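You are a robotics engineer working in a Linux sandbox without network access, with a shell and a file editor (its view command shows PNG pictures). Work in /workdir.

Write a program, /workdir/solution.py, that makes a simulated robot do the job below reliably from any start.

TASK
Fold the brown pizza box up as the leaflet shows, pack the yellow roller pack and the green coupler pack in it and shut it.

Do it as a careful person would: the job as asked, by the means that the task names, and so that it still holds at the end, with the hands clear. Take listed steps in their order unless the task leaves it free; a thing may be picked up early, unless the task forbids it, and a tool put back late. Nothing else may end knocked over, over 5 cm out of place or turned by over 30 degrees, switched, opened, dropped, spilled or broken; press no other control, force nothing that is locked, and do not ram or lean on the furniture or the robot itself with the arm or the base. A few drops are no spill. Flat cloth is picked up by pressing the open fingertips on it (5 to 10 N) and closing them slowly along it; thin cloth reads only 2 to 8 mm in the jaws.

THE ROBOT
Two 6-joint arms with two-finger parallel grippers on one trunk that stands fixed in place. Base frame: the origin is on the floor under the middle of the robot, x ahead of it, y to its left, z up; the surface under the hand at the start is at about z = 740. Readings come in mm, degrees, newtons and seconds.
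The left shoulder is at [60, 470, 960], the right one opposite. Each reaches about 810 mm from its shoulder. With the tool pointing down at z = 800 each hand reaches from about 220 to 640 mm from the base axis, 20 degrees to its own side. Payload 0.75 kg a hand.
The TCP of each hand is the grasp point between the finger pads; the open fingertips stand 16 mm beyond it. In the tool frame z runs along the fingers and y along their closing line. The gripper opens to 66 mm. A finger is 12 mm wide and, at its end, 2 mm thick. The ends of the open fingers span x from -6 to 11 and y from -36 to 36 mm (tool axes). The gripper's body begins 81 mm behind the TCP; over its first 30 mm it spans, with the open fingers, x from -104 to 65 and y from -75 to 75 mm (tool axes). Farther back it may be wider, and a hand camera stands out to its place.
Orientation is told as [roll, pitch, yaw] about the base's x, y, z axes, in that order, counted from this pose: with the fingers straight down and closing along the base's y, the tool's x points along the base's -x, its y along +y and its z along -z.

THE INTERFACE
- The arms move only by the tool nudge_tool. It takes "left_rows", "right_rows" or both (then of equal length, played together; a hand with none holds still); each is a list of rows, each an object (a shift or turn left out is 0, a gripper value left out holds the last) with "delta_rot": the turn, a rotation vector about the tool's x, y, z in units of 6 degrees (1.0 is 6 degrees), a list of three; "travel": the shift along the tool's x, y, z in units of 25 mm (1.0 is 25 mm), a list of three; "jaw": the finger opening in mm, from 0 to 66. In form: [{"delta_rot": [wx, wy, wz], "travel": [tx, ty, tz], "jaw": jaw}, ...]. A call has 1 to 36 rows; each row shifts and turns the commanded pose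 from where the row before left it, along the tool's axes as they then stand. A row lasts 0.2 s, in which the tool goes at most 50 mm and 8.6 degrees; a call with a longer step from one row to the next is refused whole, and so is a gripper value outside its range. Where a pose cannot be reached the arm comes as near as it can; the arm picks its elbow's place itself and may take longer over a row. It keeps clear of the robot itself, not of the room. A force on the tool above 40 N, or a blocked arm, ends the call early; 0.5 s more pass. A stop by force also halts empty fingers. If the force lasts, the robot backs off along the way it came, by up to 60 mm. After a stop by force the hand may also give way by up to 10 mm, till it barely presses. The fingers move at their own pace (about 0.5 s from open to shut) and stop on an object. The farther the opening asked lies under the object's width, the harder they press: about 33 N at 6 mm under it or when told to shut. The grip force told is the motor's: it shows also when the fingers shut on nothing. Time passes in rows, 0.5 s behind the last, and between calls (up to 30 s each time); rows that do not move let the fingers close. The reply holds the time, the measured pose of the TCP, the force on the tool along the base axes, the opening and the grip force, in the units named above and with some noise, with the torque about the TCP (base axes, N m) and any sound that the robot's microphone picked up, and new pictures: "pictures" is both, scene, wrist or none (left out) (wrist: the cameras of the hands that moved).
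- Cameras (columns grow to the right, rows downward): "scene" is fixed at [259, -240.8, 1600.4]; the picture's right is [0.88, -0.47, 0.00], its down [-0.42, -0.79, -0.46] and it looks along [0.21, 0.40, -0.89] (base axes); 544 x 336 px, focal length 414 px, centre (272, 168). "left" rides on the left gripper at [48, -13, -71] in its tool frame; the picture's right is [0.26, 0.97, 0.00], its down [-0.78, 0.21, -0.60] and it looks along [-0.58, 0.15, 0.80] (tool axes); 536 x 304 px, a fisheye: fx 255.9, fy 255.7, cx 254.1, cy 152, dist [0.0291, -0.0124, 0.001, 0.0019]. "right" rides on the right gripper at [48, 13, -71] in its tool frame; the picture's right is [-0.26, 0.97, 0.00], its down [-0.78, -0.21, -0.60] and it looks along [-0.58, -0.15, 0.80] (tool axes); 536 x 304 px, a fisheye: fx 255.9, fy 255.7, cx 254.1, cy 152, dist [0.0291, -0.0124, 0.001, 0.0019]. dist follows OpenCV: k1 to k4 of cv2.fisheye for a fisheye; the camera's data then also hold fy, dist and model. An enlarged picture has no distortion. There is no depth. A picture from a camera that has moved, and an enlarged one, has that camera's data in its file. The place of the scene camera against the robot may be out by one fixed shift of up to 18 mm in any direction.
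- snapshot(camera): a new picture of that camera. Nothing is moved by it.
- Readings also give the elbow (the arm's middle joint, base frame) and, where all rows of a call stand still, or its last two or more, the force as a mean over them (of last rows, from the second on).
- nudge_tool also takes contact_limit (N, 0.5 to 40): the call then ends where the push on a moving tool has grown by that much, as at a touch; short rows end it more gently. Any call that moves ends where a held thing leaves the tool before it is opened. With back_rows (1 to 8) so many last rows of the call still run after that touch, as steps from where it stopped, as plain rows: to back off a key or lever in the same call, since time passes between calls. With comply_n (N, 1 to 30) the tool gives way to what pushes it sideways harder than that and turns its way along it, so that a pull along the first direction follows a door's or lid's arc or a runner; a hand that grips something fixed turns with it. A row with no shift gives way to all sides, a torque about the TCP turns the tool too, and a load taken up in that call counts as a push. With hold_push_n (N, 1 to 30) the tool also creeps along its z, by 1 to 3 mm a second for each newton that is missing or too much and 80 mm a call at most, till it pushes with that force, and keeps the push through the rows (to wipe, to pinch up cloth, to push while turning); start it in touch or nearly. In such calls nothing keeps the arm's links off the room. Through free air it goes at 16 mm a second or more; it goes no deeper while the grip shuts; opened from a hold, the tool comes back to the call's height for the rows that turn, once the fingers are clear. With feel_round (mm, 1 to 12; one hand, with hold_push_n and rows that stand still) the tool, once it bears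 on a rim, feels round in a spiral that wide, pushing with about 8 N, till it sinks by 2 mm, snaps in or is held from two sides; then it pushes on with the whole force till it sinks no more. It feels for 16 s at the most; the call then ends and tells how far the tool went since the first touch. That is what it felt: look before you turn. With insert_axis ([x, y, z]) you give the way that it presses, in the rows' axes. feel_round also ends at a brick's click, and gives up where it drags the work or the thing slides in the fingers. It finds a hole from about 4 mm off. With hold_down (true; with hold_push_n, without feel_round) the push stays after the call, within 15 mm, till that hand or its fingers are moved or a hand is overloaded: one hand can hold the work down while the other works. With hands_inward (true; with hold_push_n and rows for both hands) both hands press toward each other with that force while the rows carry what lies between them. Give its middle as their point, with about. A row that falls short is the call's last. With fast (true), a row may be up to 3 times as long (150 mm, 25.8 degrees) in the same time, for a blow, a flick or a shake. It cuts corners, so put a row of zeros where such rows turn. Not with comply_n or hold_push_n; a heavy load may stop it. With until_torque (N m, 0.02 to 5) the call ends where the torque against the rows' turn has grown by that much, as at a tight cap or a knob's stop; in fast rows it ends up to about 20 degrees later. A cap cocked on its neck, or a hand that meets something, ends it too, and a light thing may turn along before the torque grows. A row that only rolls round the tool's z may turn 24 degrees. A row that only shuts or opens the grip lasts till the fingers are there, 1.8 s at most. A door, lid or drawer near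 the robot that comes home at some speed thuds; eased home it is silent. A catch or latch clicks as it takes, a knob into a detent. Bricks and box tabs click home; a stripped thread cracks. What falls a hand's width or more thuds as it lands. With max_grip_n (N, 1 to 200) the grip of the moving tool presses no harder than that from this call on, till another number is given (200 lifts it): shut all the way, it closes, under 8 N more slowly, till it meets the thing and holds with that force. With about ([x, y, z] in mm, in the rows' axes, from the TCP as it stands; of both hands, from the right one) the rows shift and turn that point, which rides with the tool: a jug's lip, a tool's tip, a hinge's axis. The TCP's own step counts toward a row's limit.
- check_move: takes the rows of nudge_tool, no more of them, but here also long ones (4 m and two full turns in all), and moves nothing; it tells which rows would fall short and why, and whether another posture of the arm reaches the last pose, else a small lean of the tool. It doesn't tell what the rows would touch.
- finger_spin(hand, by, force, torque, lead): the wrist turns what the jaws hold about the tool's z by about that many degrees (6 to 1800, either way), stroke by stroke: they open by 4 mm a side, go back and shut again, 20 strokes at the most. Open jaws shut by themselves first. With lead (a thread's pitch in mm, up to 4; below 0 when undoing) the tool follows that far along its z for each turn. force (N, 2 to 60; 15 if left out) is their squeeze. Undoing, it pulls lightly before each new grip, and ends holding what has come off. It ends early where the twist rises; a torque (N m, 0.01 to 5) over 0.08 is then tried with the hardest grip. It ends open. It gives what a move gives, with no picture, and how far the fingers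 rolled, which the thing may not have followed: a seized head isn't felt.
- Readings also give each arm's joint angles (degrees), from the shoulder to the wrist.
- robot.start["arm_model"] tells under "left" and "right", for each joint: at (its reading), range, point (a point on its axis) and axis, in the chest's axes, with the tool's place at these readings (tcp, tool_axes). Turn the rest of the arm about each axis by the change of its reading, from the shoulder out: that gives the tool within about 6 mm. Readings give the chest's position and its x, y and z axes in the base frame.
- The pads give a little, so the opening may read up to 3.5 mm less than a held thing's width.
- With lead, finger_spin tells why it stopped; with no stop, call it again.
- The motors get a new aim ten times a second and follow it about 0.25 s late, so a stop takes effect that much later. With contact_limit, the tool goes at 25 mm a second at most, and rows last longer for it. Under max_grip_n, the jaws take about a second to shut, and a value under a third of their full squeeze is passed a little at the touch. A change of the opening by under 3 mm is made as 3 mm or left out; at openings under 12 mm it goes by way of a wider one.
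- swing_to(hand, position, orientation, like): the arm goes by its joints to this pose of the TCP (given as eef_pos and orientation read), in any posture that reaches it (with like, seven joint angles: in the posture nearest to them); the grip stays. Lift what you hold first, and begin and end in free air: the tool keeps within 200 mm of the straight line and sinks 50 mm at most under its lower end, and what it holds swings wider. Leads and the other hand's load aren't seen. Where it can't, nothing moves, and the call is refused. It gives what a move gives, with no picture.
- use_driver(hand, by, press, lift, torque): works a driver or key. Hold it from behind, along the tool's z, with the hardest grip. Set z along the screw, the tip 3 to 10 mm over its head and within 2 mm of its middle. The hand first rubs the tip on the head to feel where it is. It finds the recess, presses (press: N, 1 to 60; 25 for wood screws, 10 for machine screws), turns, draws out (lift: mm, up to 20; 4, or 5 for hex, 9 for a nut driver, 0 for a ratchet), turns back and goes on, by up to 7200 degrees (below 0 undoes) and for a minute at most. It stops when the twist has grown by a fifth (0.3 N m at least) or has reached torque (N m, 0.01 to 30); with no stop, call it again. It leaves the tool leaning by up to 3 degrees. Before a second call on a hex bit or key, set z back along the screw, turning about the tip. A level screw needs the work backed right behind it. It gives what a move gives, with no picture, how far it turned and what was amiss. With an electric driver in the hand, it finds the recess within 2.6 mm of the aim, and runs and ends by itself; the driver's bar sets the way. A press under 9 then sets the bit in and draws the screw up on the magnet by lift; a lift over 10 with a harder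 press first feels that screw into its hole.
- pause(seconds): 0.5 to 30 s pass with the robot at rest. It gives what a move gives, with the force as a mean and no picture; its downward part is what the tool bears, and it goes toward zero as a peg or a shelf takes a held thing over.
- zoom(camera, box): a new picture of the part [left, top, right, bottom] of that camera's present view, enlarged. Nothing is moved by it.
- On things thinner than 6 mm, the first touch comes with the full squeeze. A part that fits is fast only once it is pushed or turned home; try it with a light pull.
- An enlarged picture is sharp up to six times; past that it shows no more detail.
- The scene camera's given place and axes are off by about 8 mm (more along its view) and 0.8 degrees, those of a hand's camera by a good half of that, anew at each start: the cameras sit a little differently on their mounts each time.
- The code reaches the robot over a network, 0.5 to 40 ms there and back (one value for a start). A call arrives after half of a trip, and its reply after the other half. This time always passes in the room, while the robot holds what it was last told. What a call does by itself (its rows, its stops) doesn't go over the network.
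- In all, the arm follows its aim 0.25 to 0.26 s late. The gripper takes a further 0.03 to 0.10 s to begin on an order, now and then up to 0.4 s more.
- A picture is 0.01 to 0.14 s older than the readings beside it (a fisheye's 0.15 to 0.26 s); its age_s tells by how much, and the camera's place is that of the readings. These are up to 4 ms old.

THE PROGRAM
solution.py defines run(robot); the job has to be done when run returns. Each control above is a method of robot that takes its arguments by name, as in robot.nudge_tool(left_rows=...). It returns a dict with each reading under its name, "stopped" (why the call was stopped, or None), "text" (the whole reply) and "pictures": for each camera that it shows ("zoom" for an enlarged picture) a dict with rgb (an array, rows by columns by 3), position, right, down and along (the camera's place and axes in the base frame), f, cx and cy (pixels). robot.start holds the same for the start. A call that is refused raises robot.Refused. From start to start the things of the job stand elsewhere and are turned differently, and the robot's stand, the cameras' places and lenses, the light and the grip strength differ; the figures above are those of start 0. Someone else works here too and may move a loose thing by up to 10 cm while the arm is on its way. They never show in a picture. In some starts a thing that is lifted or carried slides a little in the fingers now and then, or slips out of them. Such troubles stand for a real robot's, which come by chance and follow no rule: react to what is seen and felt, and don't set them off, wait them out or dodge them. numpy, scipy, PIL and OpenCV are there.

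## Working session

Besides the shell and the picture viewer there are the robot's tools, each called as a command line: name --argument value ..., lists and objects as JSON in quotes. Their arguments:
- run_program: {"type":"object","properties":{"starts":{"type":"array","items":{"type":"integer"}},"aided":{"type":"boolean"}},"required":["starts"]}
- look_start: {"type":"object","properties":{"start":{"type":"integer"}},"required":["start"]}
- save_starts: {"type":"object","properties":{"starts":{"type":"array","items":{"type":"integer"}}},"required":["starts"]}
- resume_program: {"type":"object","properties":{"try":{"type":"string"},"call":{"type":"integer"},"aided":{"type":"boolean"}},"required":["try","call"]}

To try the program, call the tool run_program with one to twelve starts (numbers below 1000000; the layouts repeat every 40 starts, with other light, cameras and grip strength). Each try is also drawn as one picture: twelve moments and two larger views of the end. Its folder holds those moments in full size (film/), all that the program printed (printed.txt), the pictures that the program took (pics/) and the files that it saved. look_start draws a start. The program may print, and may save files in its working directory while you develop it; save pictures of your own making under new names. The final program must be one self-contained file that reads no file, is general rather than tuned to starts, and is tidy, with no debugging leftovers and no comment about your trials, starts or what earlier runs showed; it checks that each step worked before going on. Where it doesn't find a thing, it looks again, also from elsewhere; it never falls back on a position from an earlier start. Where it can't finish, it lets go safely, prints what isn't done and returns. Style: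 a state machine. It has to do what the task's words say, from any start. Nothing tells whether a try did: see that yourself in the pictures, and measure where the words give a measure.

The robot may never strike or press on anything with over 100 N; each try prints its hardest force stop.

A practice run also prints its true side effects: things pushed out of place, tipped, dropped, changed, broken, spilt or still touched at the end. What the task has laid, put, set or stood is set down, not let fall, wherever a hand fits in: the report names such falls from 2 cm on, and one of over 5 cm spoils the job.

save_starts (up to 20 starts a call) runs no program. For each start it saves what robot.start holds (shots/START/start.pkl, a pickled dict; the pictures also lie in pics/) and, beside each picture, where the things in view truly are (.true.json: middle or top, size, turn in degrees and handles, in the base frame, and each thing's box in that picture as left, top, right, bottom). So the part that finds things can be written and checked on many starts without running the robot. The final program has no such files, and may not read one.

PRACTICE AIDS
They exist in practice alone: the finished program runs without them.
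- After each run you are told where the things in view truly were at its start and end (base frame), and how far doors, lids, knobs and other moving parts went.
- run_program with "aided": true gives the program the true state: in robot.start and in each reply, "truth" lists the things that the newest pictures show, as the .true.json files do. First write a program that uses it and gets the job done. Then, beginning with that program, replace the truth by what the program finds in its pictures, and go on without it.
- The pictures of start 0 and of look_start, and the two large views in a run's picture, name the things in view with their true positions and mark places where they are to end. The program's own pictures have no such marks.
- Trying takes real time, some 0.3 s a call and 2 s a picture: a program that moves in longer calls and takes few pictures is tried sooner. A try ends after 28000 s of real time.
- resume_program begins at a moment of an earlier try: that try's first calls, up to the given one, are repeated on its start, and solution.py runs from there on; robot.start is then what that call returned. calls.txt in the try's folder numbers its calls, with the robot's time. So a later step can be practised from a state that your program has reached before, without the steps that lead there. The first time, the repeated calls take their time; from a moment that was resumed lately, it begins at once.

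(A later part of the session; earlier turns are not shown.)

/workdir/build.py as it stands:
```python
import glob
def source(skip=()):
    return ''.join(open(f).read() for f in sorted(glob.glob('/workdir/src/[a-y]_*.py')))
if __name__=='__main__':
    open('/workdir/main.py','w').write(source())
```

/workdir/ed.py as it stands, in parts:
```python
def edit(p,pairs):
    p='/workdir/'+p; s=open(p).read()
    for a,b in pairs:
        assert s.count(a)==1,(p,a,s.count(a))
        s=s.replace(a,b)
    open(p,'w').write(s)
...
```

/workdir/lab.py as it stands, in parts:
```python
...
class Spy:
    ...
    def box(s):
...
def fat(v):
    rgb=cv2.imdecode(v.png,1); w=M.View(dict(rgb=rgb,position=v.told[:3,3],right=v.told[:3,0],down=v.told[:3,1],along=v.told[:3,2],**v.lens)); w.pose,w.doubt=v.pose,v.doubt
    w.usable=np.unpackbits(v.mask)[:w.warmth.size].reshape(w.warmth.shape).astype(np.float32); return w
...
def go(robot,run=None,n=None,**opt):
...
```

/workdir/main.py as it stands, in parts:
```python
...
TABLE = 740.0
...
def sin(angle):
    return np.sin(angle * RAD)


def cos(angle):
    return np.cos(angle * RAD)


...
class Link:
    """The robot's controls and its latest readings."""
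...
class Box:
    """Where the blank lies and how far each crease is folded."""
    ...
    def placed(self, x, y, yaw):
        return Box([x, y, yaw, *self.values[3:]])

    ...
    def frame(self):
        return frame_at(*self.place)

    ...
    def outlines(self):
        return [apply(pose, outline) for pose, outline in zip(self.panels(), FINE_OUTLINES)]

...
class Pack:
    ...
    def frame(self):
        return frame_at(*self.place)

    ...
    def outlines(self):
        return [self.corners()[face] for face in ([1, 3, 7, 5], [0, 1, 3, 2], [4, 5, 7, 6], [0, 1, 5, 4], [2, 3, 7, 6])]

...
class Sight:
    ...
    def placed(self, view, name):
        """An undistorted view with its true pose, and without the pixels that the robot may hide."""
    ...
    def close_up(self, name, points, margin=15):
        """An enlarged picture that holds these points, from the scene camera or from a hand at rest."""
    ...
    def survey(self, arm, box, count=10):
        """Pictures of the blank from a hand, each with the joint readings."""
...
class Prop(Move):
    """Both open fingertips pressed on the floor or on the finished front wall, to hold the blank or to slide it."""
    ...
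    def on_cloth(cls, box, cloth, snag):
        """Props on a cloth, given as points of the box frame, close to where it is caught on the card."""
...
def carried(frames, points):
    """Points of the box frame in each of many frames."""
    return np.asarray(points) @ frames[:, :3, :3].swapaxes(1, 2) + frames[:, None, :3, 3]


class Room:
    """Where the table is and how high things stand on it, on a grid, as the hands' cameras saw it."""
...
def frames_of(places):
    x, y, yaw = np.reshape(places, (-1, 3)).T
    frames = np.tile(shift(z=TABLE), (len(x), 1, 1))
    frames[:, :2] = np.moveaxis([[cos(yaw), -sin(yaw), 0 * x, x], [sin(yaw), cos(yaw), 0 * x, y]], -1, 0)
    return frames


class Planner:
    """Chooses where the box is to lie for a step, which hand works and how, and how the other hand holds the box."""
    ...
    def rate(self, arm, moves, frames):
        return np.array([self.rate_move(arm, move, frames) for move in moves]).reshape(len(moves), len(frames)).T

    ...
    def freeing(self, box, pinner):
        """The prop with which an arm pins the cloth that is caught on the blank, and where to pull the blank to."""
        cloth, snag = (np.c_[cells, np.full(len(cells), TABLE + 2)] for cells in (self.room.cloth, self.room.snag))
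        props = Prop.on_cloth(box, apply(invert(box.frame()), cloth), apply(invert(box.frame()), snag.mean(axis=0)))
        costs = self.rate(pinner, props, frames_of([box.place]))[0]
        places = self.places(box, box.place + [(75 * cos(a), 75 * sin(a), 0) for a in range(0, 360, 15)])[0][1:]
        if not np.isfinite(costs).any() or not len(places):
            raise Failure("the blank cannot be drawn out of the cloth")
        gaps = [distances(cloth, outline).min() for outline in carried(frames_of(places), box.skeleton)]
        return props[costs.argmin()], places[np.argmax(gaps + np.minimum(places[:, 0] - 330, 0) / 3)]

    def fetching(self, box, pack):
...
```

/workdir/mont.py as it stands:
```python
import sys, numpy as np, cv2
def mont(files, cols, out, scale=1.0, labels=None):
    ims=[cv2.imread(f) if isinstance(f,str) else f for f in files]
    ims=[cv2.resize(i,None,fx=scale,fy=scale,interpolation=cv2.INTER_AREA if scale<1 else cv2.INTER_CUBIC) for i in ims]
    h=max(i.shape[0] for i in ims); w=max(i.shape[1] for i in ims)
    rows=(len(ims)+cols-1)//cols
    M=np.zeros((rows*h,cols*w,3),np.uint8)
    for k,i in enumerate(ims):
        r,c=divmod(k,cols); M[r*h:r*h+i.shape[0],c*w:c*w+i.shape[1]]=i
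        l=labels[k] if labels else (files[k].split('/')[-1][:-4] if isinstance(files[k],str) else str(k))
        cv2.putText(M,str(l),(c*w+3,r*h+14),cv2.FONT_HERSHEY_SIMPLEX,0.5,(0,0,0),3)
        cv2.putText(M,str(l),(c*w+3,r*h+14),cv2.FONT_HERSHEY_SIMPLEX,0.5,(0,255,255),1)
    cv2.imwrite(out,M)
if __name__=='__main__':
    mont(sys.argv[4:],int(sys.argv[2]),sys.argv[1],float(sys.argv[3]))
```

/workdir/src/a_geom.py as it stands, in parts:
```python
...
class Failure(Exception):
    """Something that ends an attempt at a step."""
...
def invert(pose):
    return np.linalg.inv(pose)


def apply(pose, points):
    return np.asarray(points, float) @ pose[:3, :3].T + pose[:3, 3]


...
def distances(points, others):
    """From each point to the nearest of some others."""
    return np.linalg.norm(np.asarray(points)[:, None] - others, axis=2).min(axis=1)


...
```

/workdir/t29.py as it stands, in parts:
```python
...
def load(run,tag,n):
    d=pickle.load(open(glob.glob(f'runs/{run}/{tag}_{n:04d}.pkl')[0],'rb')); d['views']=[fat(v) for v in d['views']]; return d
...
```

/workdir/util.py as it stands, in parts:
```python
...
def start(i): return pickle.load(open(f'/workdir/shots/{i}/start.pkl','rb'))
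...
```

```bash
cd /workdir && cat src/f_moves.py
```

```text
# ---------------------------------------------------------------- the hand's shape

def faces(corners):
    return np.unique(ConvexHull(corners).equations.round(4), axis=0)


FINGER = np.vstack([block((-1.6, 10), (0, 2), (TIP_Z,)), block((-27, 27), (6.5, 30), (-59,)),
                    block((-27, 27), (8, 42), (-81,))])
BODY = [block((-28, 28), (-52, 52), (-81, -130)), block((-104, -28), (-24, 24), (-95, -135)),
        block((28, 65), (-30, 30), (-60, -100)), block((-40, 40), (-35, 35), (-130, -240))]
FINGER_FACES, BODY_FACES = faces(FINGER), [faces(part) for part in BODY]
BODY_POINTS = np.unique([(a + b) / 2 for part in BODY for a, b in product(part, part) if (a != b).sum() < 2], axis=0)


def outside(planes, points):
    """About how far points are from a convex solid."""
    return (points @ planes[:, :3].T + planes[:, 3]).max(axis=-1)


def from_fingers(points, gap):
    return outside(FINGER_FACES, np.stack([points[..., 0], abs(points[..., 1]) - gap / 2, points[..., 2]], axis=-1))


def from_body(points):
    return np.min([outside(planes, points) for planes in BODY_FACES], axis=0)


def hand_points(gap):
    finger = np.vstack([FINGER, (FINGER[:4] + FINGER[4:8]) / 2]) + Y * gap / 2
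    return np.vstack([BODY_POINTS, finger, finger * [1, -1, 1]])


def standing(point, attitude, y=0.0):
    """The tool pose in which the lower corner of tip(y) is at the height of a point, and its middle over it."""
    return tool_at(np.asarray(point) + Z * TIP_HALF * abs(attitude[2, 0]), attitude, y)


def touching(box, panel, spot, attitude, gap, y):
    """The tool pose in which the finger at y just touches a panel's outer face, with its end over a spot."""
    pose = box.local[panel]
    normal = -pose[:3, 2]
    across = abs(normal @ attitude[:3, 0]) * TIP_HALF + CARD / 2
    start = tool_at(apply(pose, spot) + across * normal, attitude, y)
    face = apply(invert(start) @ pose, FACES[panel] - Z * CARD / 2)
    backs = np.arange(0.0, 45, 1.5)
    points = face - backs[:, None, None] * (normal @ attitude[:3, :3])
    inside = (from_fingers(points, gap) < 0) & (points[..., 1] * y >= 0)
    back = backs[inside.any(axis=1)].max(initial=-1.0) + 1.0
    return shift(*back * normal) @ start, back


# ---------------------------------------------------------------- moves, in the box frame

FRONT_CHAIN, BACK_CHAIN = ("front", "top", "inner"), ("back", "lid", "flap")


def springs_to(angle):
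    """Where a crease stays after it has been held at an angle for a while."""
    return max(0.0, 0.63 * angle - 5.5)


def shapes(box, creases, stations, size):
    """The box at small steps along stations, each a row of angles for some creases."""
    rows = [np.array(stations[0], float)]
    for station in stations[1:]:
        start = rows[-1]
        count = int(np.ceil(abs(station - start).sum() / size))
        rows += [start + (station - start) * (k + 1) / count for k in range(count)]
    return [box.folded(dict(zip(creases, row))) for row in rows]


def rising(box, creases, stations, size):
    """The box at small steps from its present shape along stations, with no crease opened on the way."""
    present = [box[name] for name in creases]
    return shapes(box, creases, [present] + [np.maximum(present, station) for station in stations], size)


class Move:
    """One way for a hand to do something: keys of (tool pose, opening, shape of the box), the first in free air."""

    touches = ()        # the panels that the fingers may touch
    creases = ()        # the creases that the move is to fold
    footing = ()        # points that have to be over the table
    pushes = None       # a point and a direction, where the move pushes the blank along the table
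    rocking = ()        # poses between the second key and the third
    later = ()          # moves that the same hand goes on with
    lowest = -99.0      # how low the hand has to keep clear of the room
    peak = -1           # the key at which the move turns back
    cost = 0.0

    def __init__(self, keys):
        self.keys = keys
        self.peak %= len(keys)

    @cached_property
    def checks(self):
        rocked = [(pose, *self.keys[1][1:]) for pose in self.rocking[2:4]]
        return self.keys[:2] + rocked + self.keys[self.peak:1:-max(1, self.peak // 6)][::-1]

    @cached_property
    def poses(self):
        poses = [pose for pose, _, _ in self.keys]
        return np.array(poses[:2] + list(self.rocking) + poses[2:6] + poses[6:-1:2] + poses[-1:])

    @cached_property
    def points(self):
        """Where the hand and the card that it moves get to."""
        start = self.keys[0][2].skeleton
        cards = [box.skeleton[np.linalg.norm(box.skeleton - start, axis=1) > 12] for _, _, box in self.checks]
        points = np.vstack([apply(pose, hand_points(gap)) for pose, gap, _ in self.checks] + cards)
        return points[points[:, 2] > self.lowest]

    @cached_property
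    def crowding(self):
        """A cost for coming near the table, or near card that is not to be touched."""
        least = min(apply(pose, BODY_POINTS)[:, 2].min() for pose, _, _ in self.checks) - 6
        for pose, gap, box in self.checks:
            raised = box.cloud[:, 2] > 6
            points = apply(invert(pose), box.cloud[raised])
            others = points[~np.isin(FACE_OWNER[raised], self.touches)]
            least = min(least, from_body(points).min(initial=99) - 2, from_fingers(others, gap).min(initial=99))
        return 2 * max(0.0, 13 - least) if least > 3 else np.inf

    def resembles(self, other):
        return self.touches == other.touches and np.linalg.norm(untwist(invert(self.keys[1][0]) @ other.keys[1][0])) < 12

    def outcome(self, box):
        """The shape that a box is expected to keep after the move."""
        return box.folded({name: max(box[name], springs_to(self.keys[self.peak][2][name])) for name in self.creases})

    def outcomes(self, box):
        """All shapes that a box may well keep after the move."""
        return [self.outcome(box)]


class Prop(Move):
    """Both open fingertips pressed on the floor or on the finished front wall, to hold the blank or to slide it."""

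    def __init__(self, box, spot, heading, lean, gap=OPEN):
        self.spot = np.array(spot, float)
        attitude = turn(Z, heading) @ turn(Y, lean) @ DOWN
        self.footing = [self.spot + s * attitude[:3, 1] * gap / 2 for s in (-1, 1)]
        self.push, self.cost = 20.0, abs(lean) / 12
        super().__init__([(standing(self.spot + height * Z, attitude), gap, box) for height in (70, 1)])

    @classmethod
    def on_floor(cls, box):
        """Props on the floor, and at a higher cost on the flat panels next to it."""
        low = -(INNER_EDGE if max(abs(box[name]) for name in FRONT_CHAIN) < 3 else FRONT)
        high = FLAP if max(abs(box["back"]), abs(box["lid"])) < 3 else FRONT
        choices = product((-40, 0, 40), (-150, -108, -55, -25, 25, 55, 85, 120), range(0, 360, 30), (0, 18, -18, 32, -32))
        props = [cls(box, (x, y, CARD), heading, lean) for x, y, heading, lean in choices if low < y < high]
        for prop in props:
            prop.cost += max(0.0, min(abs(y) for _, y, _ in prop.footing) - FRONT + 20) / 3
        return [prop for prop in props if all(abs(x) < SIDE - 12 and low + 8 < y < high - 8 for x, y, _ in prop.footing)]

    @classmethod
    def on_wall(cls, box, roll, flip):
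        prop = cls(box, (0, -77.5 + TIP_HALF * cos(roll) * np.sign(roll), 56.5), 90 * flip, -flip * roll)
        prop.touches, prop.push = (*FRONT_CHAIN, "far front ear", "near front ear"), 13.0
        prop.cost = 2 + max(0, roll - 30) / 4
        return prop

    @classmethod
    def on_cloth(cls, box, cloth, snag):
        """Props on a cloth, given as points of the box frame, close to where it is caught on the card."""
        props = []
        for spot in cloth[np.linalg.norm(cloth - snag, axis=1) < 45][::2]:
            for choice in product(range(0, 360, 30), (0, 18, -18)):
                prop = cls(box, spot, *choice, gap=30.0)
                prop.lowest, prop.cost = Room.CLOTH, prop.cost + np.linalg.norm(spot - snag)
                if all(distances(prop.footing, box.cloud) > 13) and all(distances(prop.footing, cloth) < 4):
                    props.append(prop)
        return props

    @classmethod
    def all(cls, box):
        return cls.on_floor(box) + [cls.on_wall(box, *choice) for choice in product((20, 30, 40, 50), (-1, 1))]


class Lift(Move):
    """The outer pad takes a lying panel by its edge and raises it, with the chain of panels that it ends.

    With one corner of the fingertip pressed against the edge, the finger rocks over onto its other corner.
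    That lifts the edge by a few millimetres, enough for the second corner to turn in under it.
    """

    ROLL, YAW = -8.0, 10.0

    def __init__(self, chain, edge, depth, roll, way, along, rock, flip, keep=1.0):
        outward = PANELS[chain[-1]][1]
        axis = np.cross(outward, Z)
        self.flip, self.touches, self.creases = flip, chain, chain

        def attitude(lean, yaw, roll=self.ROLL):
            heading = np.arctan2(-outward[0], outward[1]) / RAD + 90 * (1 - flip)
            return turn(Z, yaw) @ turn(axis, roll) @ turn(outward, lean) @ turn(Z, heading) @ DOWN

        def under_edge(box):
            """The fingertip's place, the last panel's slope, the tool's roll and the way that the edge goes."""
            slope = sum(box[name] for name in chain)
            corner = apply(box.local[chain[-1]], edge * outward + along * abs(axis) - Z * CARD / 2)
            rolled = np.interp(max(slope, 0.6 * corner[2]), (10, 35), (self.ROLL, roll))
            pad = max(slope, 85 + rolled)
            under = np.interp(slope, (0, 77), (4, depth)) if self.lying else max(depth, 14)
            point = corner - under * (cos(pad) * outward + sin(pad) * Z)
            point[2] = max(point[2], 0 if self.lying else 2)
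            return point, slope, rolled, unit(np.cross(axis, corner - PANELS[chain[0]][2] * outward))

        self.lying = apply(way[0].local[chain[-1]], edge * outward)[2] < 13
        start, _, rolled, _ = under_edge(way[0])
        self.outward, self.pushes = outward, (start, outward)
        yaw = self.YAW * np.sign(rock)
        if self.lying:
            start[2] = 0
            self.footing = [start - 2 * outward, start + 14 * outward]
            down = standing(start + 7 * outward, attitude(0, yaw), flip * OPEN / 2)
            self.rocking = [standing(start + height * Z, attitude(*turns), flip * OPEN / 2) for height, *turns in
                            ((0, 0, yaw), (0, rock / 2, yaw), (0, rock, yaw), (0, rock, -yaw / 2), (6, rock, -yaw / 2))]
        else:
            down = standing(start + 12 * outward, attitude(keep * rock, 0, rolled), flip * OPEN / 2)
        keys = [(shift(*10 * outward + 60 * Z) @ down, OPEN, way[0]), (down, OPEN, way[0])]
        self.forces, self.onward = [0 * Z, 0 * Z], [Z, Z]
        for box in way:
            point, slope, rolled, onward = under_edge(box)
            if self.lying and point[2] < 7:
                continue
            gap = np.interp(slope, (25, 75), (OPEN, 30))
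            early = np.interp(point[2], (10, 35), (1, 0)) if self.lying and slope < 90 else 0.0
            turned = attitude(rock * (keep + early * (1 - keep)), -early * yaw / 2, rolled)
            keys.append((standing(point, turned, flip * gap / 2), gap, box))
            needed = CREASE_MOMENT / (edge - PANELS[chain[0]][2]) * min(1.0, box[chain[0]] / 14)
            hugging = max(np.interp(point[2], (8, 20, 45), (9, 4, 0)) * (slope < 90), np.interp(slope, (20, 55), (5, 0)))
            self.forces.append(needed * onward + hugging * np.cross(axis, onward))
            self.onward.append(onward)
        super().__init__(keys)

    def outcome(self, box):
        """The ears of a side wall meet the flat card on the way, and are bent outward."""
        ears = [name for name in CREASES if PANELS[name][0] == self.creases[-1] and name.endswith("ear")]
        return super().outcome(box).folded(dict.fromkeys(ears, -35))

    @classmethod
    def wall(cls, box, name, angle):
        way = rising(box, [name], [[angle]], 6)
        return [cls([name], SIDE + WALL, 12, -8, way, *choice) for choice in product((-55, -20, 20, 55), (-28, 28), (-1, 1))]

    @classmethod
    def front(cls, box):
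        way = rising(box, FRONT_CHAIN, [(14, 12, 11), (30, 17, 13), (95, 17, 13)], 6)
        return [cls(FRONT_CHAIN, INNER_EDGE, 4, -25, way, *choice)
                for choice in product((-15, 15), (-28, 28), (-1, 1), (0, 0.4))]

    @classmethod
    def lid(cls, box):
        way = rising(box, BACK_CHAIN, [(8, 7, 1), (17, 14, 3), (90, 15, 3), (90, 35, 3)], 3)
        return [cls(BACK_CHAIN, FLAP + FLAP_LENGTH, 14, -20, way, *choice)
                for choice in product((-35, 0, 35), (-28, 28), (-1, 1), (0, 0.6))]


class Curl(Move):
    """The inner finger wipes the inner wall over and down, while the outer one keeps the front wall upright.

    Where the two walls make a hook already, the outer finger raises the front wall first.
    """

    touches = creases = FRONT_CHAIN

    def __init__(self, way, lean, flip):
        self.lean, self.flip = lean, flip
        keys, self.forces, self.onward = [], [0 * Z] * 2, [Z] * 2
        for box in way:
            folded = box["top"] + box["inner"]
            if folded > 70 and box["front"] < 89:
                self.onward.append(box.local["front"][:3, 2])
                self.forces.append(3 * self.onward[-1])
                pose, _ = touching(box, "front", (0, -FRONT - 42, 0), self.attitude(-35), OPEN, flip * OPEN / 2)
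                keys.append((pose, OPEN, box))
                continue
            depth, roll = np.interp(folded, (30, 75, 100, 150), (40, 24, 24, 44)), np.interp(folded, (100, 150), (-20, 6))
            attitude, normal = self.attitude(roll), box.local["inner"][:3, 2]
            pose, _ = touching(box, "inner", (0, -INNER - depth, 0), attitude, OPEN, -flip * OPEN / 2)
            end = apply(pose, tip(-flip * OPEN / 2))
            span = (end[1] + FRONT + CARD / 2) / cos(roll)
            gap = min(OPEN, span + np.interp(folded, (30, 60, 90, 110), (200, 30, 6, 0))) if box["front"] > 89 else OPEN
            keys.append((tool_at(end, attitude, -flip * gap / 2), gap, box))
            self.onward.append(unit(normal + np.interp(folded, (90, 120), (0, 5)) * attitude[:3, 2]))
            self.forces.append(np.interp(folded, (15, 75, 100, 150), (2.5, 6, 6, 4)) * normal)
        for depth in (2.5, 5, 7):
            keys.append((shift(z=-depth) @ keys[len(way) - 1][0], gap, box))
            self.onward.append(attitude[:3, 2])
            self.forces.append(4 * attitude[:3, 2])
        beside = shift(*-11 * self.onward[2]) @ keys[0][0]
        super().__init__([(beside @ shift(z=-45), OPEN, way[0]), (beside, OPEN, way[0])] + keys)

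    def attitude(self, roll):
        """The tool astride the front wall, its top rolled inward."""
        return turn(X, -roll) @ turn(Y, -self.lean) @ turn(Z, 90 + 90 * self.flip) @ DOWN

    @classmethod
    def all(cls, box):
        way = rising(box, FRONT_CHAIN, [(88, 20, 5), (90, 20, 5), (90, 95, 12), (90, 97, 55)], 10)
        return [cls(way, lean, flip) for lean, flip in product((0, -15, 15), (-1, 1))]

    @staticmethod
    def locked(box):
        return box.folded({name: 90 for name in CREASES if name in FRONT_CHAIN or name.endswith(("front ear", "wall"))})

    def outcomes(self, box):
        """Without a click the wall springs back, or its tabs stay caught in the mouths of their slots."""
        return [self.outcome(box), self.locked(box).folded({"top": 75, "inner": 104})]


class Carry(Move):
    """The jaws grip a panel by its faces and take it along a way and back; they come turned as for the way's start."""

    def __init__(self, box, panel, spot, heading, flip, way, back, touches=(), gap=50.0):
        self.touches, self.creases, self.peak = (panel, *touches), (panel,), len(way) + 1
        inward = -apply(turn(Z, heading), X)
        grasp = np.eye(4)
        grasp[:3, :3] = np.c_[np.cross(flip * Z, inward), flip * Z, inward]
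        grasp = tool_at(spot, grasp)
        poses = [shape.local[panel] @ grasp for shape in way + back[1:]]
        first = shift(*apply(box.local[panel], spot) - apply(poses[0], tip())) @ poses[0]
        super().__init__([(first @ shift(z=-42), gap, box), (first, gap, box)]
                         + [(pose, 0.0, shape) for pose, shape in zip(poses, way + back[1:])])

    @classmethod
    def wall(cls, box, side):
        """Grips on a standing side wall, to take the whole box along."""
        s = dict(SIDES)[side]
        return [cls(box, side + " wall", np.array([s * (SIDE + 29), along, 0]), 90 - 90 * s + lean, flip, [box], [box], gap=40.0)
                for along, lean, flip in product((-30, 0, 30), (0, -18, 18, -34, 34), (-1, 1))]

    @classmethod
    def ear(cls, box, name, angle):
        side, end, _ = name.split()
        s, e, wall = dict(SIDES)[side], -1 if end == "front" else 1, side + " wall"
        start = box[name] + np.clip(-box[name], 0, 22)
        way = shapes(box, [wall, name], [(box[wall], start), (88, max(start, 40)), (88, angle)], 12)
        back = shapes(box, [wall, name], [(88, angle), (95, 105), (95, 95)], 12)
        spot = np.array([s * (SIDE + 33), e * (EAR + 37), 0])
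        return [cls(box, name, spot, 90 - 90 * s + lean, flip, way, back, (wall,), 54.0)
                for lean, flip in product((0, -15, 15, -30, 30), (-1, 1))]

    @classmethod
    def wing(cls, box, name, angle):
        s, moves = dict(SIDES)[name.split()[0]], []
        for more in (0, -15, 15):
            bent = (box["back"] + more, angle)
            way = shapes(box, ["back", name], [(box["back"], max(35, box[name])), bent], 12)
            back = shapes(box, ["back", name], [bent, (box["back"], springs_to(angle) + 3)], 12)
            moves += [cls(box, name, np.array([s * (WING + 30), 250, 0]), 90 - s * slant, flip, way, back, ("lid",), 60.0)
                      for slant, flip in product((20, 30, 40, 50, 60), (-1, 1))]
        return moves

    @classmethod
    def flap(cls, box, angle):
        moves = []
        for raised in (20, 35, 50):
            way = shapes(box, ["back", "flap"], [(box["back"], box["flap"]), (raised, angle)], 12)
            back = shapes(box, ["back", "flap"], [(raised, angle), (box["back"], springs_to(angle) + 7)], 12)
            moves += [cls(box, "flap", np.array([x, FLAP + 27, 0]), heading, flip, way, back, gap=44.0)
                      for x, heading, flip in product((-30, 0, 30), (50, 70, 90, 110, 130), (-1, 1))]
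        return moves


class Shut(Move):
    """One fingertip pushes the lid up from behind, and over; the other ends up behind the back wall, as a stop."""

    touches = creases = BACK_CHAIN
    ROLL = 32.0

    def __init__(self, way, flip):
        attitude = turn(X, -self.ROLL) @ turn(Z, 90 - 90 * flip) @ DOWN
        self.flip, self.at = flip, -flip * OPEN / 2
        keys, self.forces, self.onward = [], [0 * Z] * 2, [Z] * 2
        for box in way:
            slope = box.slope()
            depth, side = np.interp(slope, (45, 125, 155, 180), (22, 85, 94, 99)), turn(X, max(slope, 111 - self.ROLL))
            corner = apply(box.local["lid"], (0, FLAP, -CARD / 2))
            across = TIP_HALF * abs(side[:3, 2] @ attitude[:3, 0]) + 2 * max(0.0, -flip * side[:3, 2] @ attitude[:3, 1])
            keys.append((tool_at(corner - apply(side, (0, depth, across)), attitude, self.at), OPEN, box))
            self.onward.append(box.local["lid"][:3, 2])
            self.forces.append(CREASE_MOMENT / (FLAP - LID - depth) * self.onward[-1])
        beside = shift(y=14) @ keys[0][0]
        super().__init__([(beside @ shift(z=-60), OPEN, way[0]), (beside, OPEN, way[0])] + keys)

    def leg(self, start, end):
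        """A later part of the push, from one angle of the lid to another."""
        return Shut(shapes(self.keys[-1][2], ["lid"], [[start], [end]], 4), self.flip)

    @classmethod
    def all(cls, box):
        moves = [cls(rising(box, ["back", "lid"], [(55, 18), (90, 22), (90, 48)], 5), flip) for flip in (-1, 1)]
        for move in moves:
            move.later = [move.leg(48, 89)]
        return moves

    def outcome(self, box):
        return box.folded({"back": 89, "lid": 92, "flap": 87})


class Tuck(Move):
    """Both open fingertips push the hanging flap in under the lid, and go down with it."""

    touches = ("flap",)

    def __init__(self, way, roll, flip, depth=30):
        attitude = turn(X, roll) @ turn(Z, 90 * flip) @ DOWN
        spot = np.array([0, FLAP + depth, 0]) + attitude[0, 1] * X * OPEN / 2
        keys = [(touching(box, "flap", spot, attitude, OPEN, OPEN / 2)[0], OPEN, box) for box in way]
        beside = shift(y=-15) @ keys[0][0]
        super().__init__([(shift(y=-25) @ beside, OPEN, way[0]), (beside, OPEN, way[0])] + keys)

    @classmethod
    def holds(cls, box):
        """Props on the front wall, each with the tuck that goes on from it."""
        over = box.folded({"back": 90, "near wing": 90, "far wing": 90})
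        way, props = shapes(over, ["lid", "flap"], [(67, box["flap"] - 3), (67, 110), (71, 108), (75, 105)], 7), []
        for choice in product((35, 45), (-1, 1)):
            props.append(Prop.on_wall(box, *choice))
            props[-1].later = [cls(way, *choice)]
        return props


class Squeeze(Move):
    """One fingertip takes the lid down and pins it on the table; the other, closing, presses a standing wing flat."""

    INSET, DEPTH = 41.0, 20.0

    def __init__(self, wing, down, over, along, lean, flip):
        outward = PANELS[wing][1]
        self.touches, self.creases, self.flip, self.pinned = (wing, "lid"), (wing,), flip, len(down) + 1
        heading = np.arctan2(-outward[0], outward[1]) / RAD + 90 * (1 - flip)
        pin = (WING - self.INSET) * outward + (0, along, CARD / 2)

        def key(box, roll, gap, away=0.0):
            attitude = turn(np.cross(outward, Z), roll) @ turn(outward, lean) @ turn(Z, heading) @ DOWN
            normal = box.local["lid"][:3, 2]
            point = apply(box.local["lid"], pin + away * outward / 3) + normal * away
            return tool_at(point + normal * TIP_HALF * abs(normal @ attitude[:3, 0]), attitude, -flip * gap / 2), gap, box

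        keys = [key(box, np.interp(box.slope(), (0, 25), (8, 0)), OPEN) for box in down]
        for box in over:
            edge, face = (apply(box.local[wing], (WING + WING_WIDTH - depth) * outward + (0, along, -CARD / 2))
                          - apply(box.local["lid"], pin) for depth in (0, self.DEPTH))
            gap = np.sqrt(max(1.0, edge @ edge - self.DEPTH ** 2))
            roll = (np.arctan2(edge[2], edge @ outward) - np.arctan2(self.DEPTH, gap)) / RAD
            if box[wing] > 90 + roll:
                gap, roll = np.linalg.norm(face), np.arctan2(face[2], face @ outward) / RAD
            if gap < OPEN:
                keys.append(key(box, roll, gap))
        near = key(down[0], 0, OPEN, 14)
        super().__init__([(shift(z=65) @ shift(y=-20) @ near[0], OPEN, down[0]), near] + keys)

    @classmethod
    def all(cls, box, name, angle):
        down = shapes(box, ["back", "lid"], [(box["back"], box["lid"]), (0, max(0, box["lid"] - 10)), (0, 0)], 5)
        over = shapes(down[-1], [name], [[70], [angle]], 7)
        return [cls(name, down, over, *choice) for choice in product((215, 240), (0, -15, 15), (-1, 1))]

    def outcome(self, box):
        return super().outcome(box).folded({"back": 0, "lid": 6})


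class Fetch(Move):
    """The jaws come down on the long sides of a pack, given in the box frame, or set it down there."""

    lowest = 32.0

    def __init__(self, box, frame, gap, lean, flip):
        self.frame, self.choice = frame, (lean, flip)
        self.grasp = standing(3 * Z, turn(Y, lean) @ turn(Z, 90 - 90 * flip) @ DOWN)
        self.cost = abs(lean) / 6
        super().__init__([(shift(z=height) @ frame @ self.grasp @ shift(aside), gap, box)
                          for height, aside in ((80, 30), (0, 0), (35, 0))])

    @classmethod
    def pick(cls, box, pack, lean, flip):
        frame = invert(box.frame()) @ pack.frame()
        return cls(box, frame, pack.width + 10 if abs(frame[:2, 3]).max() < SIDE else OPEN, lean, flip)

    @classmethod
    def puts(cls, box, pack, lean, flip):
        moves = []
        for yaw in (-90, 90):
            moves.append(cls(box, frame_at(*Pack.BERTHS[pack.name], yaw, CARD), pack.width + 8, lean, flip))
            moves[-1].cost += abs((box["yaw"] + yaw - pack.place[2] + 180) % 360 - 180) / 6
        return moves
```

```bash
cd /workdir && python3 build.py; cat > t34.py <<'EOF'
from lab import *
import util
class R:
    Refused=KeyError
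    def __init__(s,i): s.start=util.start(i)
ims=[]
for f in sorted(glob.glob('runs/080*/survey.pkl')):
    i=int(f.split('start')[1].split('/')[0]); vals,V=pickle.load(open(f,'rb')); b=Box(vals); room=Room(b,[fat(v) for v in V]); t=time.time()
    im=np.ascontiguousarray(np.clip(room.debug[0][...,::-1]*150,0,255).astype(np.uint8)); im=cv2.resize(im,None,fx=3,fy=3); px=lambda p:tuple(((np.asarray(p)[1::-1]-Room.GRID[0,0,::-1])/5*3+1).astype(int).tolist())
    for p in room.cloth: cv2.circle(im,px(p),0,(0,255,0))
    for p in room.snag: cv2.circle(im,px(p),1,(0,0,255))
    for o in b.outlines(): cv2.polylines(im,[np.array([px(p) for p in o])],True,(0,0,0))
    print(i,len(room.cloth),len(room.snag),end=' ')
    if len(room.snag):
        link=Link(R(i)); pl=Planner(link.arms,room); box=b
        cloth, snag = (np.c_[cells, np.full(len(cells), TABLE + 2)] for cells in (room.cloth, room.snag))
        props = Prop.on_cloth(box, apply(invert(box.frame()), cloth), apply(invert(box.frame()), snag.mean(axis=0)))
        costs = pl.rate(link.arms[0], props, frames_of([box.place]))[0]
        places = pl.places(box, box.place + [(75 * cos(a), 75 * sin(a), 0) for a in range(0, 360, 15)])[0][1:]
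        print('snag',snag.mean(0),'props',len(props),np.isfinite(costs).sum(),'places',len(places),end=' ')
        try:
            pin,place=pl.freeing(b,link.arms[0]); print(round(pin.cost),b.place,place,round(time.time()-t,1),end='')
            for p in pin.footing: cv2.circle(im,px(apply(b.frame(),p)),3,(0,255,255),-1)
            for o in b.placed(*place).outlines(): cv2.polylines(im,[np.array([px(p) for p in o])],True,(255,80,0))
        except Failure as e: print(e,end='')
    print(); ims.append(im[:400,200:816])
cv2.imwrite('view/m.png',np.vstack([np.hstack(ims[:2]),np.hstack(ims[2:])]))
EOF
python3 t34.py
```

```text
10 1579 29 snag [586.2 312.4 742. ] props 1398 858 places 15 9 [395.8  97.5 -13.3] [323.4  78.1 -13.3] 3.4
16 1715 99 snag [502.8 386.1 742. ] props 792 711 places 0 the blank cannot be drawn out of the cloth
23 1622 38 snag [533.6 299.5 742. ] props 1302 1165 places 7 11 [392.   53.2  -1.2] [317.   53.2  -1.2] 3.5
29 1682 80 snag [539.2 419.  742. ] props 888 791 places 8 16 [359.1 206.1 -12.7] [306.1 153.1 -12.7] 2.8
```

View /workdir/view/m.png

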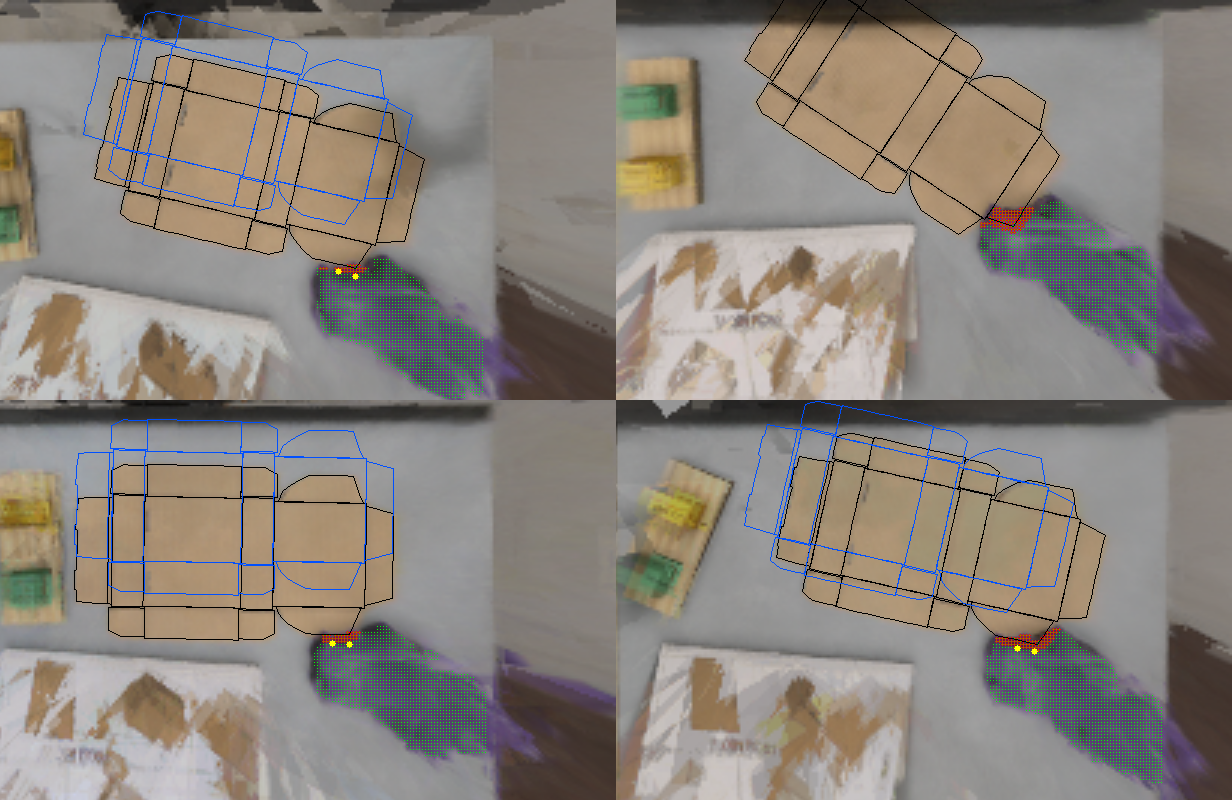

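```bash
cd /workdir && cat ed.py && python3 - <<'EOF'
from ed import *
edit('h_plan','''        places = self.places(box, box.place + [(75 * cos(a), 75 * sin(a), 0) for a in range(0, 360, 15)])[0][1:]
        if not np.isfinite(costs).any() or not len(places):
            raise Failure("the blank cannot be drawn out of the cloth")
        gaps = [distances(cloth, outline).min() for outline in carried(frames_of(places), box.skeleton)]
        return props[costs.argmin()], places[np.argmax(gaps + np.minimum(places[:, 0] - 330, 0) / 3)]
''','''        if not np.isfinite(costs).any():
            raise Failure("the cloth at the blank cannot be held")
        places, detours = self.places(box, self.COARSE)
        gaps = [distances(snag, outline).min() for outline in carried(frames_of(places), box.skeleton)]
        return props[costs.argmin()], places[np.argmax(np.minimum(gaps, 55) - 2 * detours)]
''')
EOF
python3 build.py; sed -i '/cloth, snag = (np.c_/,/print(.snag./d' t34.py; python3 t34.py
```

```text
def edit(p,pairs):
    p='/workdir/'+p; s=open(p).read()
    for a,b in pairs:
        assert s.count(a)==1,(p,a,s.count(a))
        s=s.replace(a,b)
    open(p,'w').write(s)
def cut(p,a,b,new):
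    p='/workdir/'+p; s=open(p).read(); i=s.index(a); j=s.index(b,i) if b else len(s)
    open(p,'w').write(s[:i]+new+s[j:])
10 1579 29 9 [395.8  97.5 -13.3] [323.4  78.1 -13.3] 1.9
16 1715 99 the blank cannot be drawn out of the cloth
23 1622 38 11 [392.   53.2  -1.2] [317.   53.2  -1.2] 1.8
29 1682 80 16 [359.1 206.1 -12.7] [306.1 153.1 -12.7] 1.7Traceback (most recent call last):
  File "<stdin>", line 2, in <module>
TypeError: edit() takes 2 positional arguments but 3 were given
```

View /workdir/view/m.png

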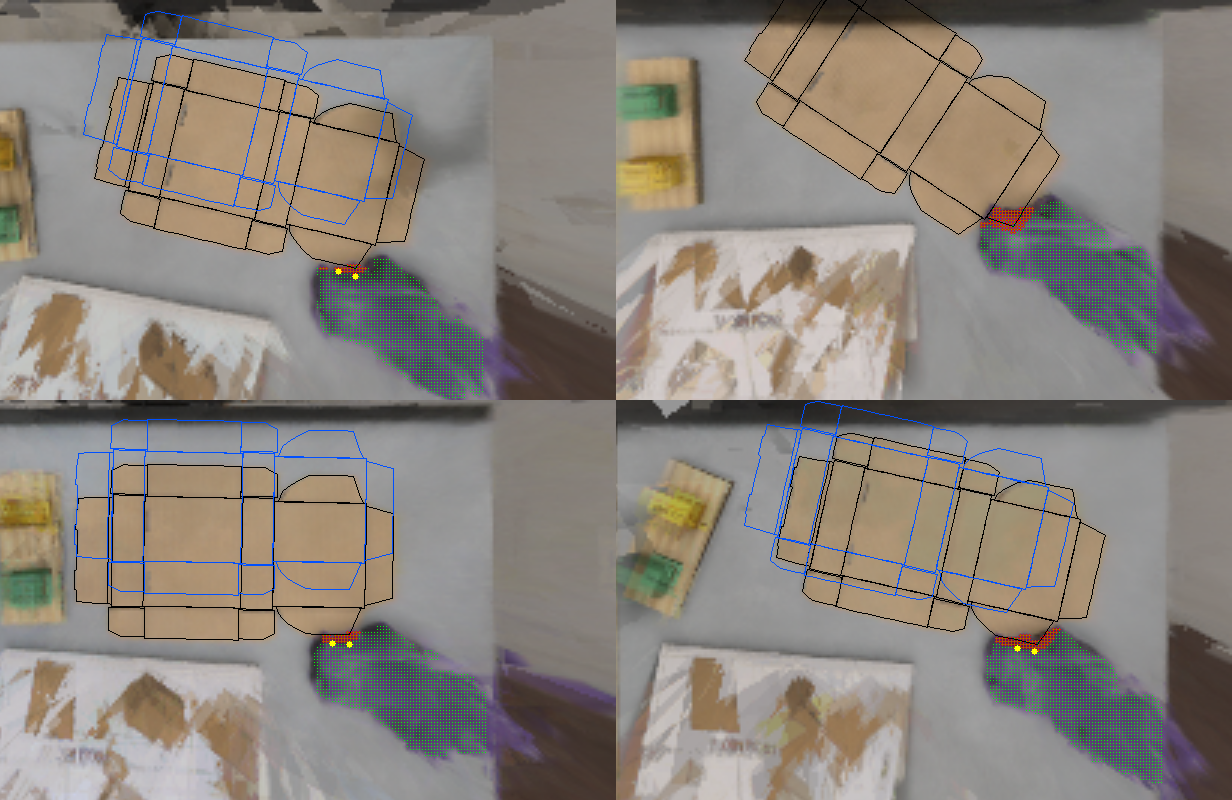

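```bash
cd /workdir && python3 - <<'EOF'
from ed import *
edit('src/h_plan.py',[('''        places = self.places(box, box.place + [(75 * cos(a), 75 * sin(a), 0) for a in range(0, 360, 15)])[0][1:]
        if not np.isfinite(costs).any() or not len(places):
            raise Failure("the blank cannot be drawn out of the cloth")
        gaps = [distances(cloth, outline).min() for outline in carried(frames_of(places), box.skeleton)]
        return props[costs.argmin()], places[np.argmax(gaps + np.minimum(places[:, 0] - 330, 0) / 3)]
''','''        if not np.isfinite(costs).any():
            raise Failure("the cloth at the blank cannot be held")
        places, detours = self.places(box, self.COARSE)
        gaps = [distances(snag, outline).min() for outline in carried(frames_of(places), box.skeleton)]
        return props[costs.argmin()], places[np.argmax(np.minimum(gaps, 55) - 2 * detours)]
''')])
EOF
python3 build.py; python3 t34.py; python3 -c "
import cv2; im=cv2.imread('view/m.png'); cv2.imwrite('view/m.png',cv2.resize(im,None,fx=.6,fy=.6,interpolation=cv2.INTER_AREA))"
```

```text
10 1579 29 9 [395.8  97.5 -13.3] [390.  90.   0.] 2.1
16 1715 99 24 [272.9 154.  -33.4] [294. 162.   0.] 1.8
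23 1622 38 11 [392.   53.2  -1.2] [366.  72.   9.] 2.0
29 1682 80 16 [359.1 206.1 -12.7] [330. 198.   0.] 2.0
```

View /workdir/view/m.png

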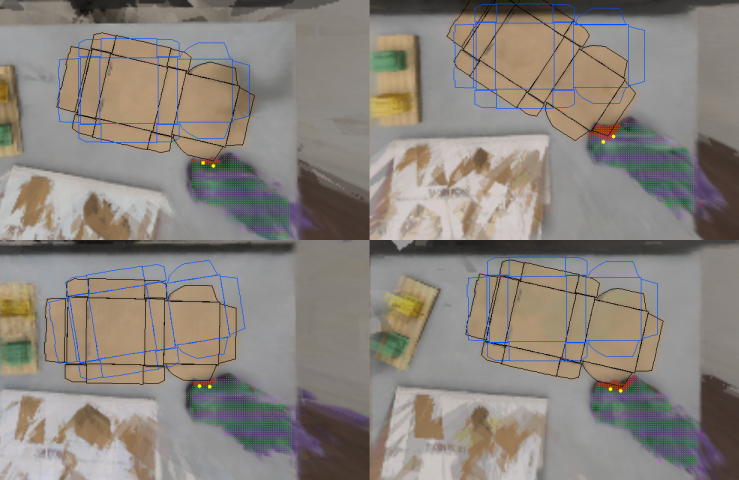

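```bash
cd /workdir && cat > solution.py <<'EOF'
import sys; sys.path.insert(0,'/workdir')
from lab import *
P=[]
def stop(job,name):
    if job.planner:
        if not P:
            c=job.planner.room.snag; P.append(np.c_[c,np.full(len(c),TABLE+10)])
        cv2.imwrite(f'c{job.link.robot.n:03d}.png',job.sight.close_up('scene',P[0],130).rgb[...,::-1].astype(np.uint8))
    return name=='raise_wall'
def run(robot): go(robot,verbose=True,override=False,stop=stop)
EOF
```

```text
(no output)
```

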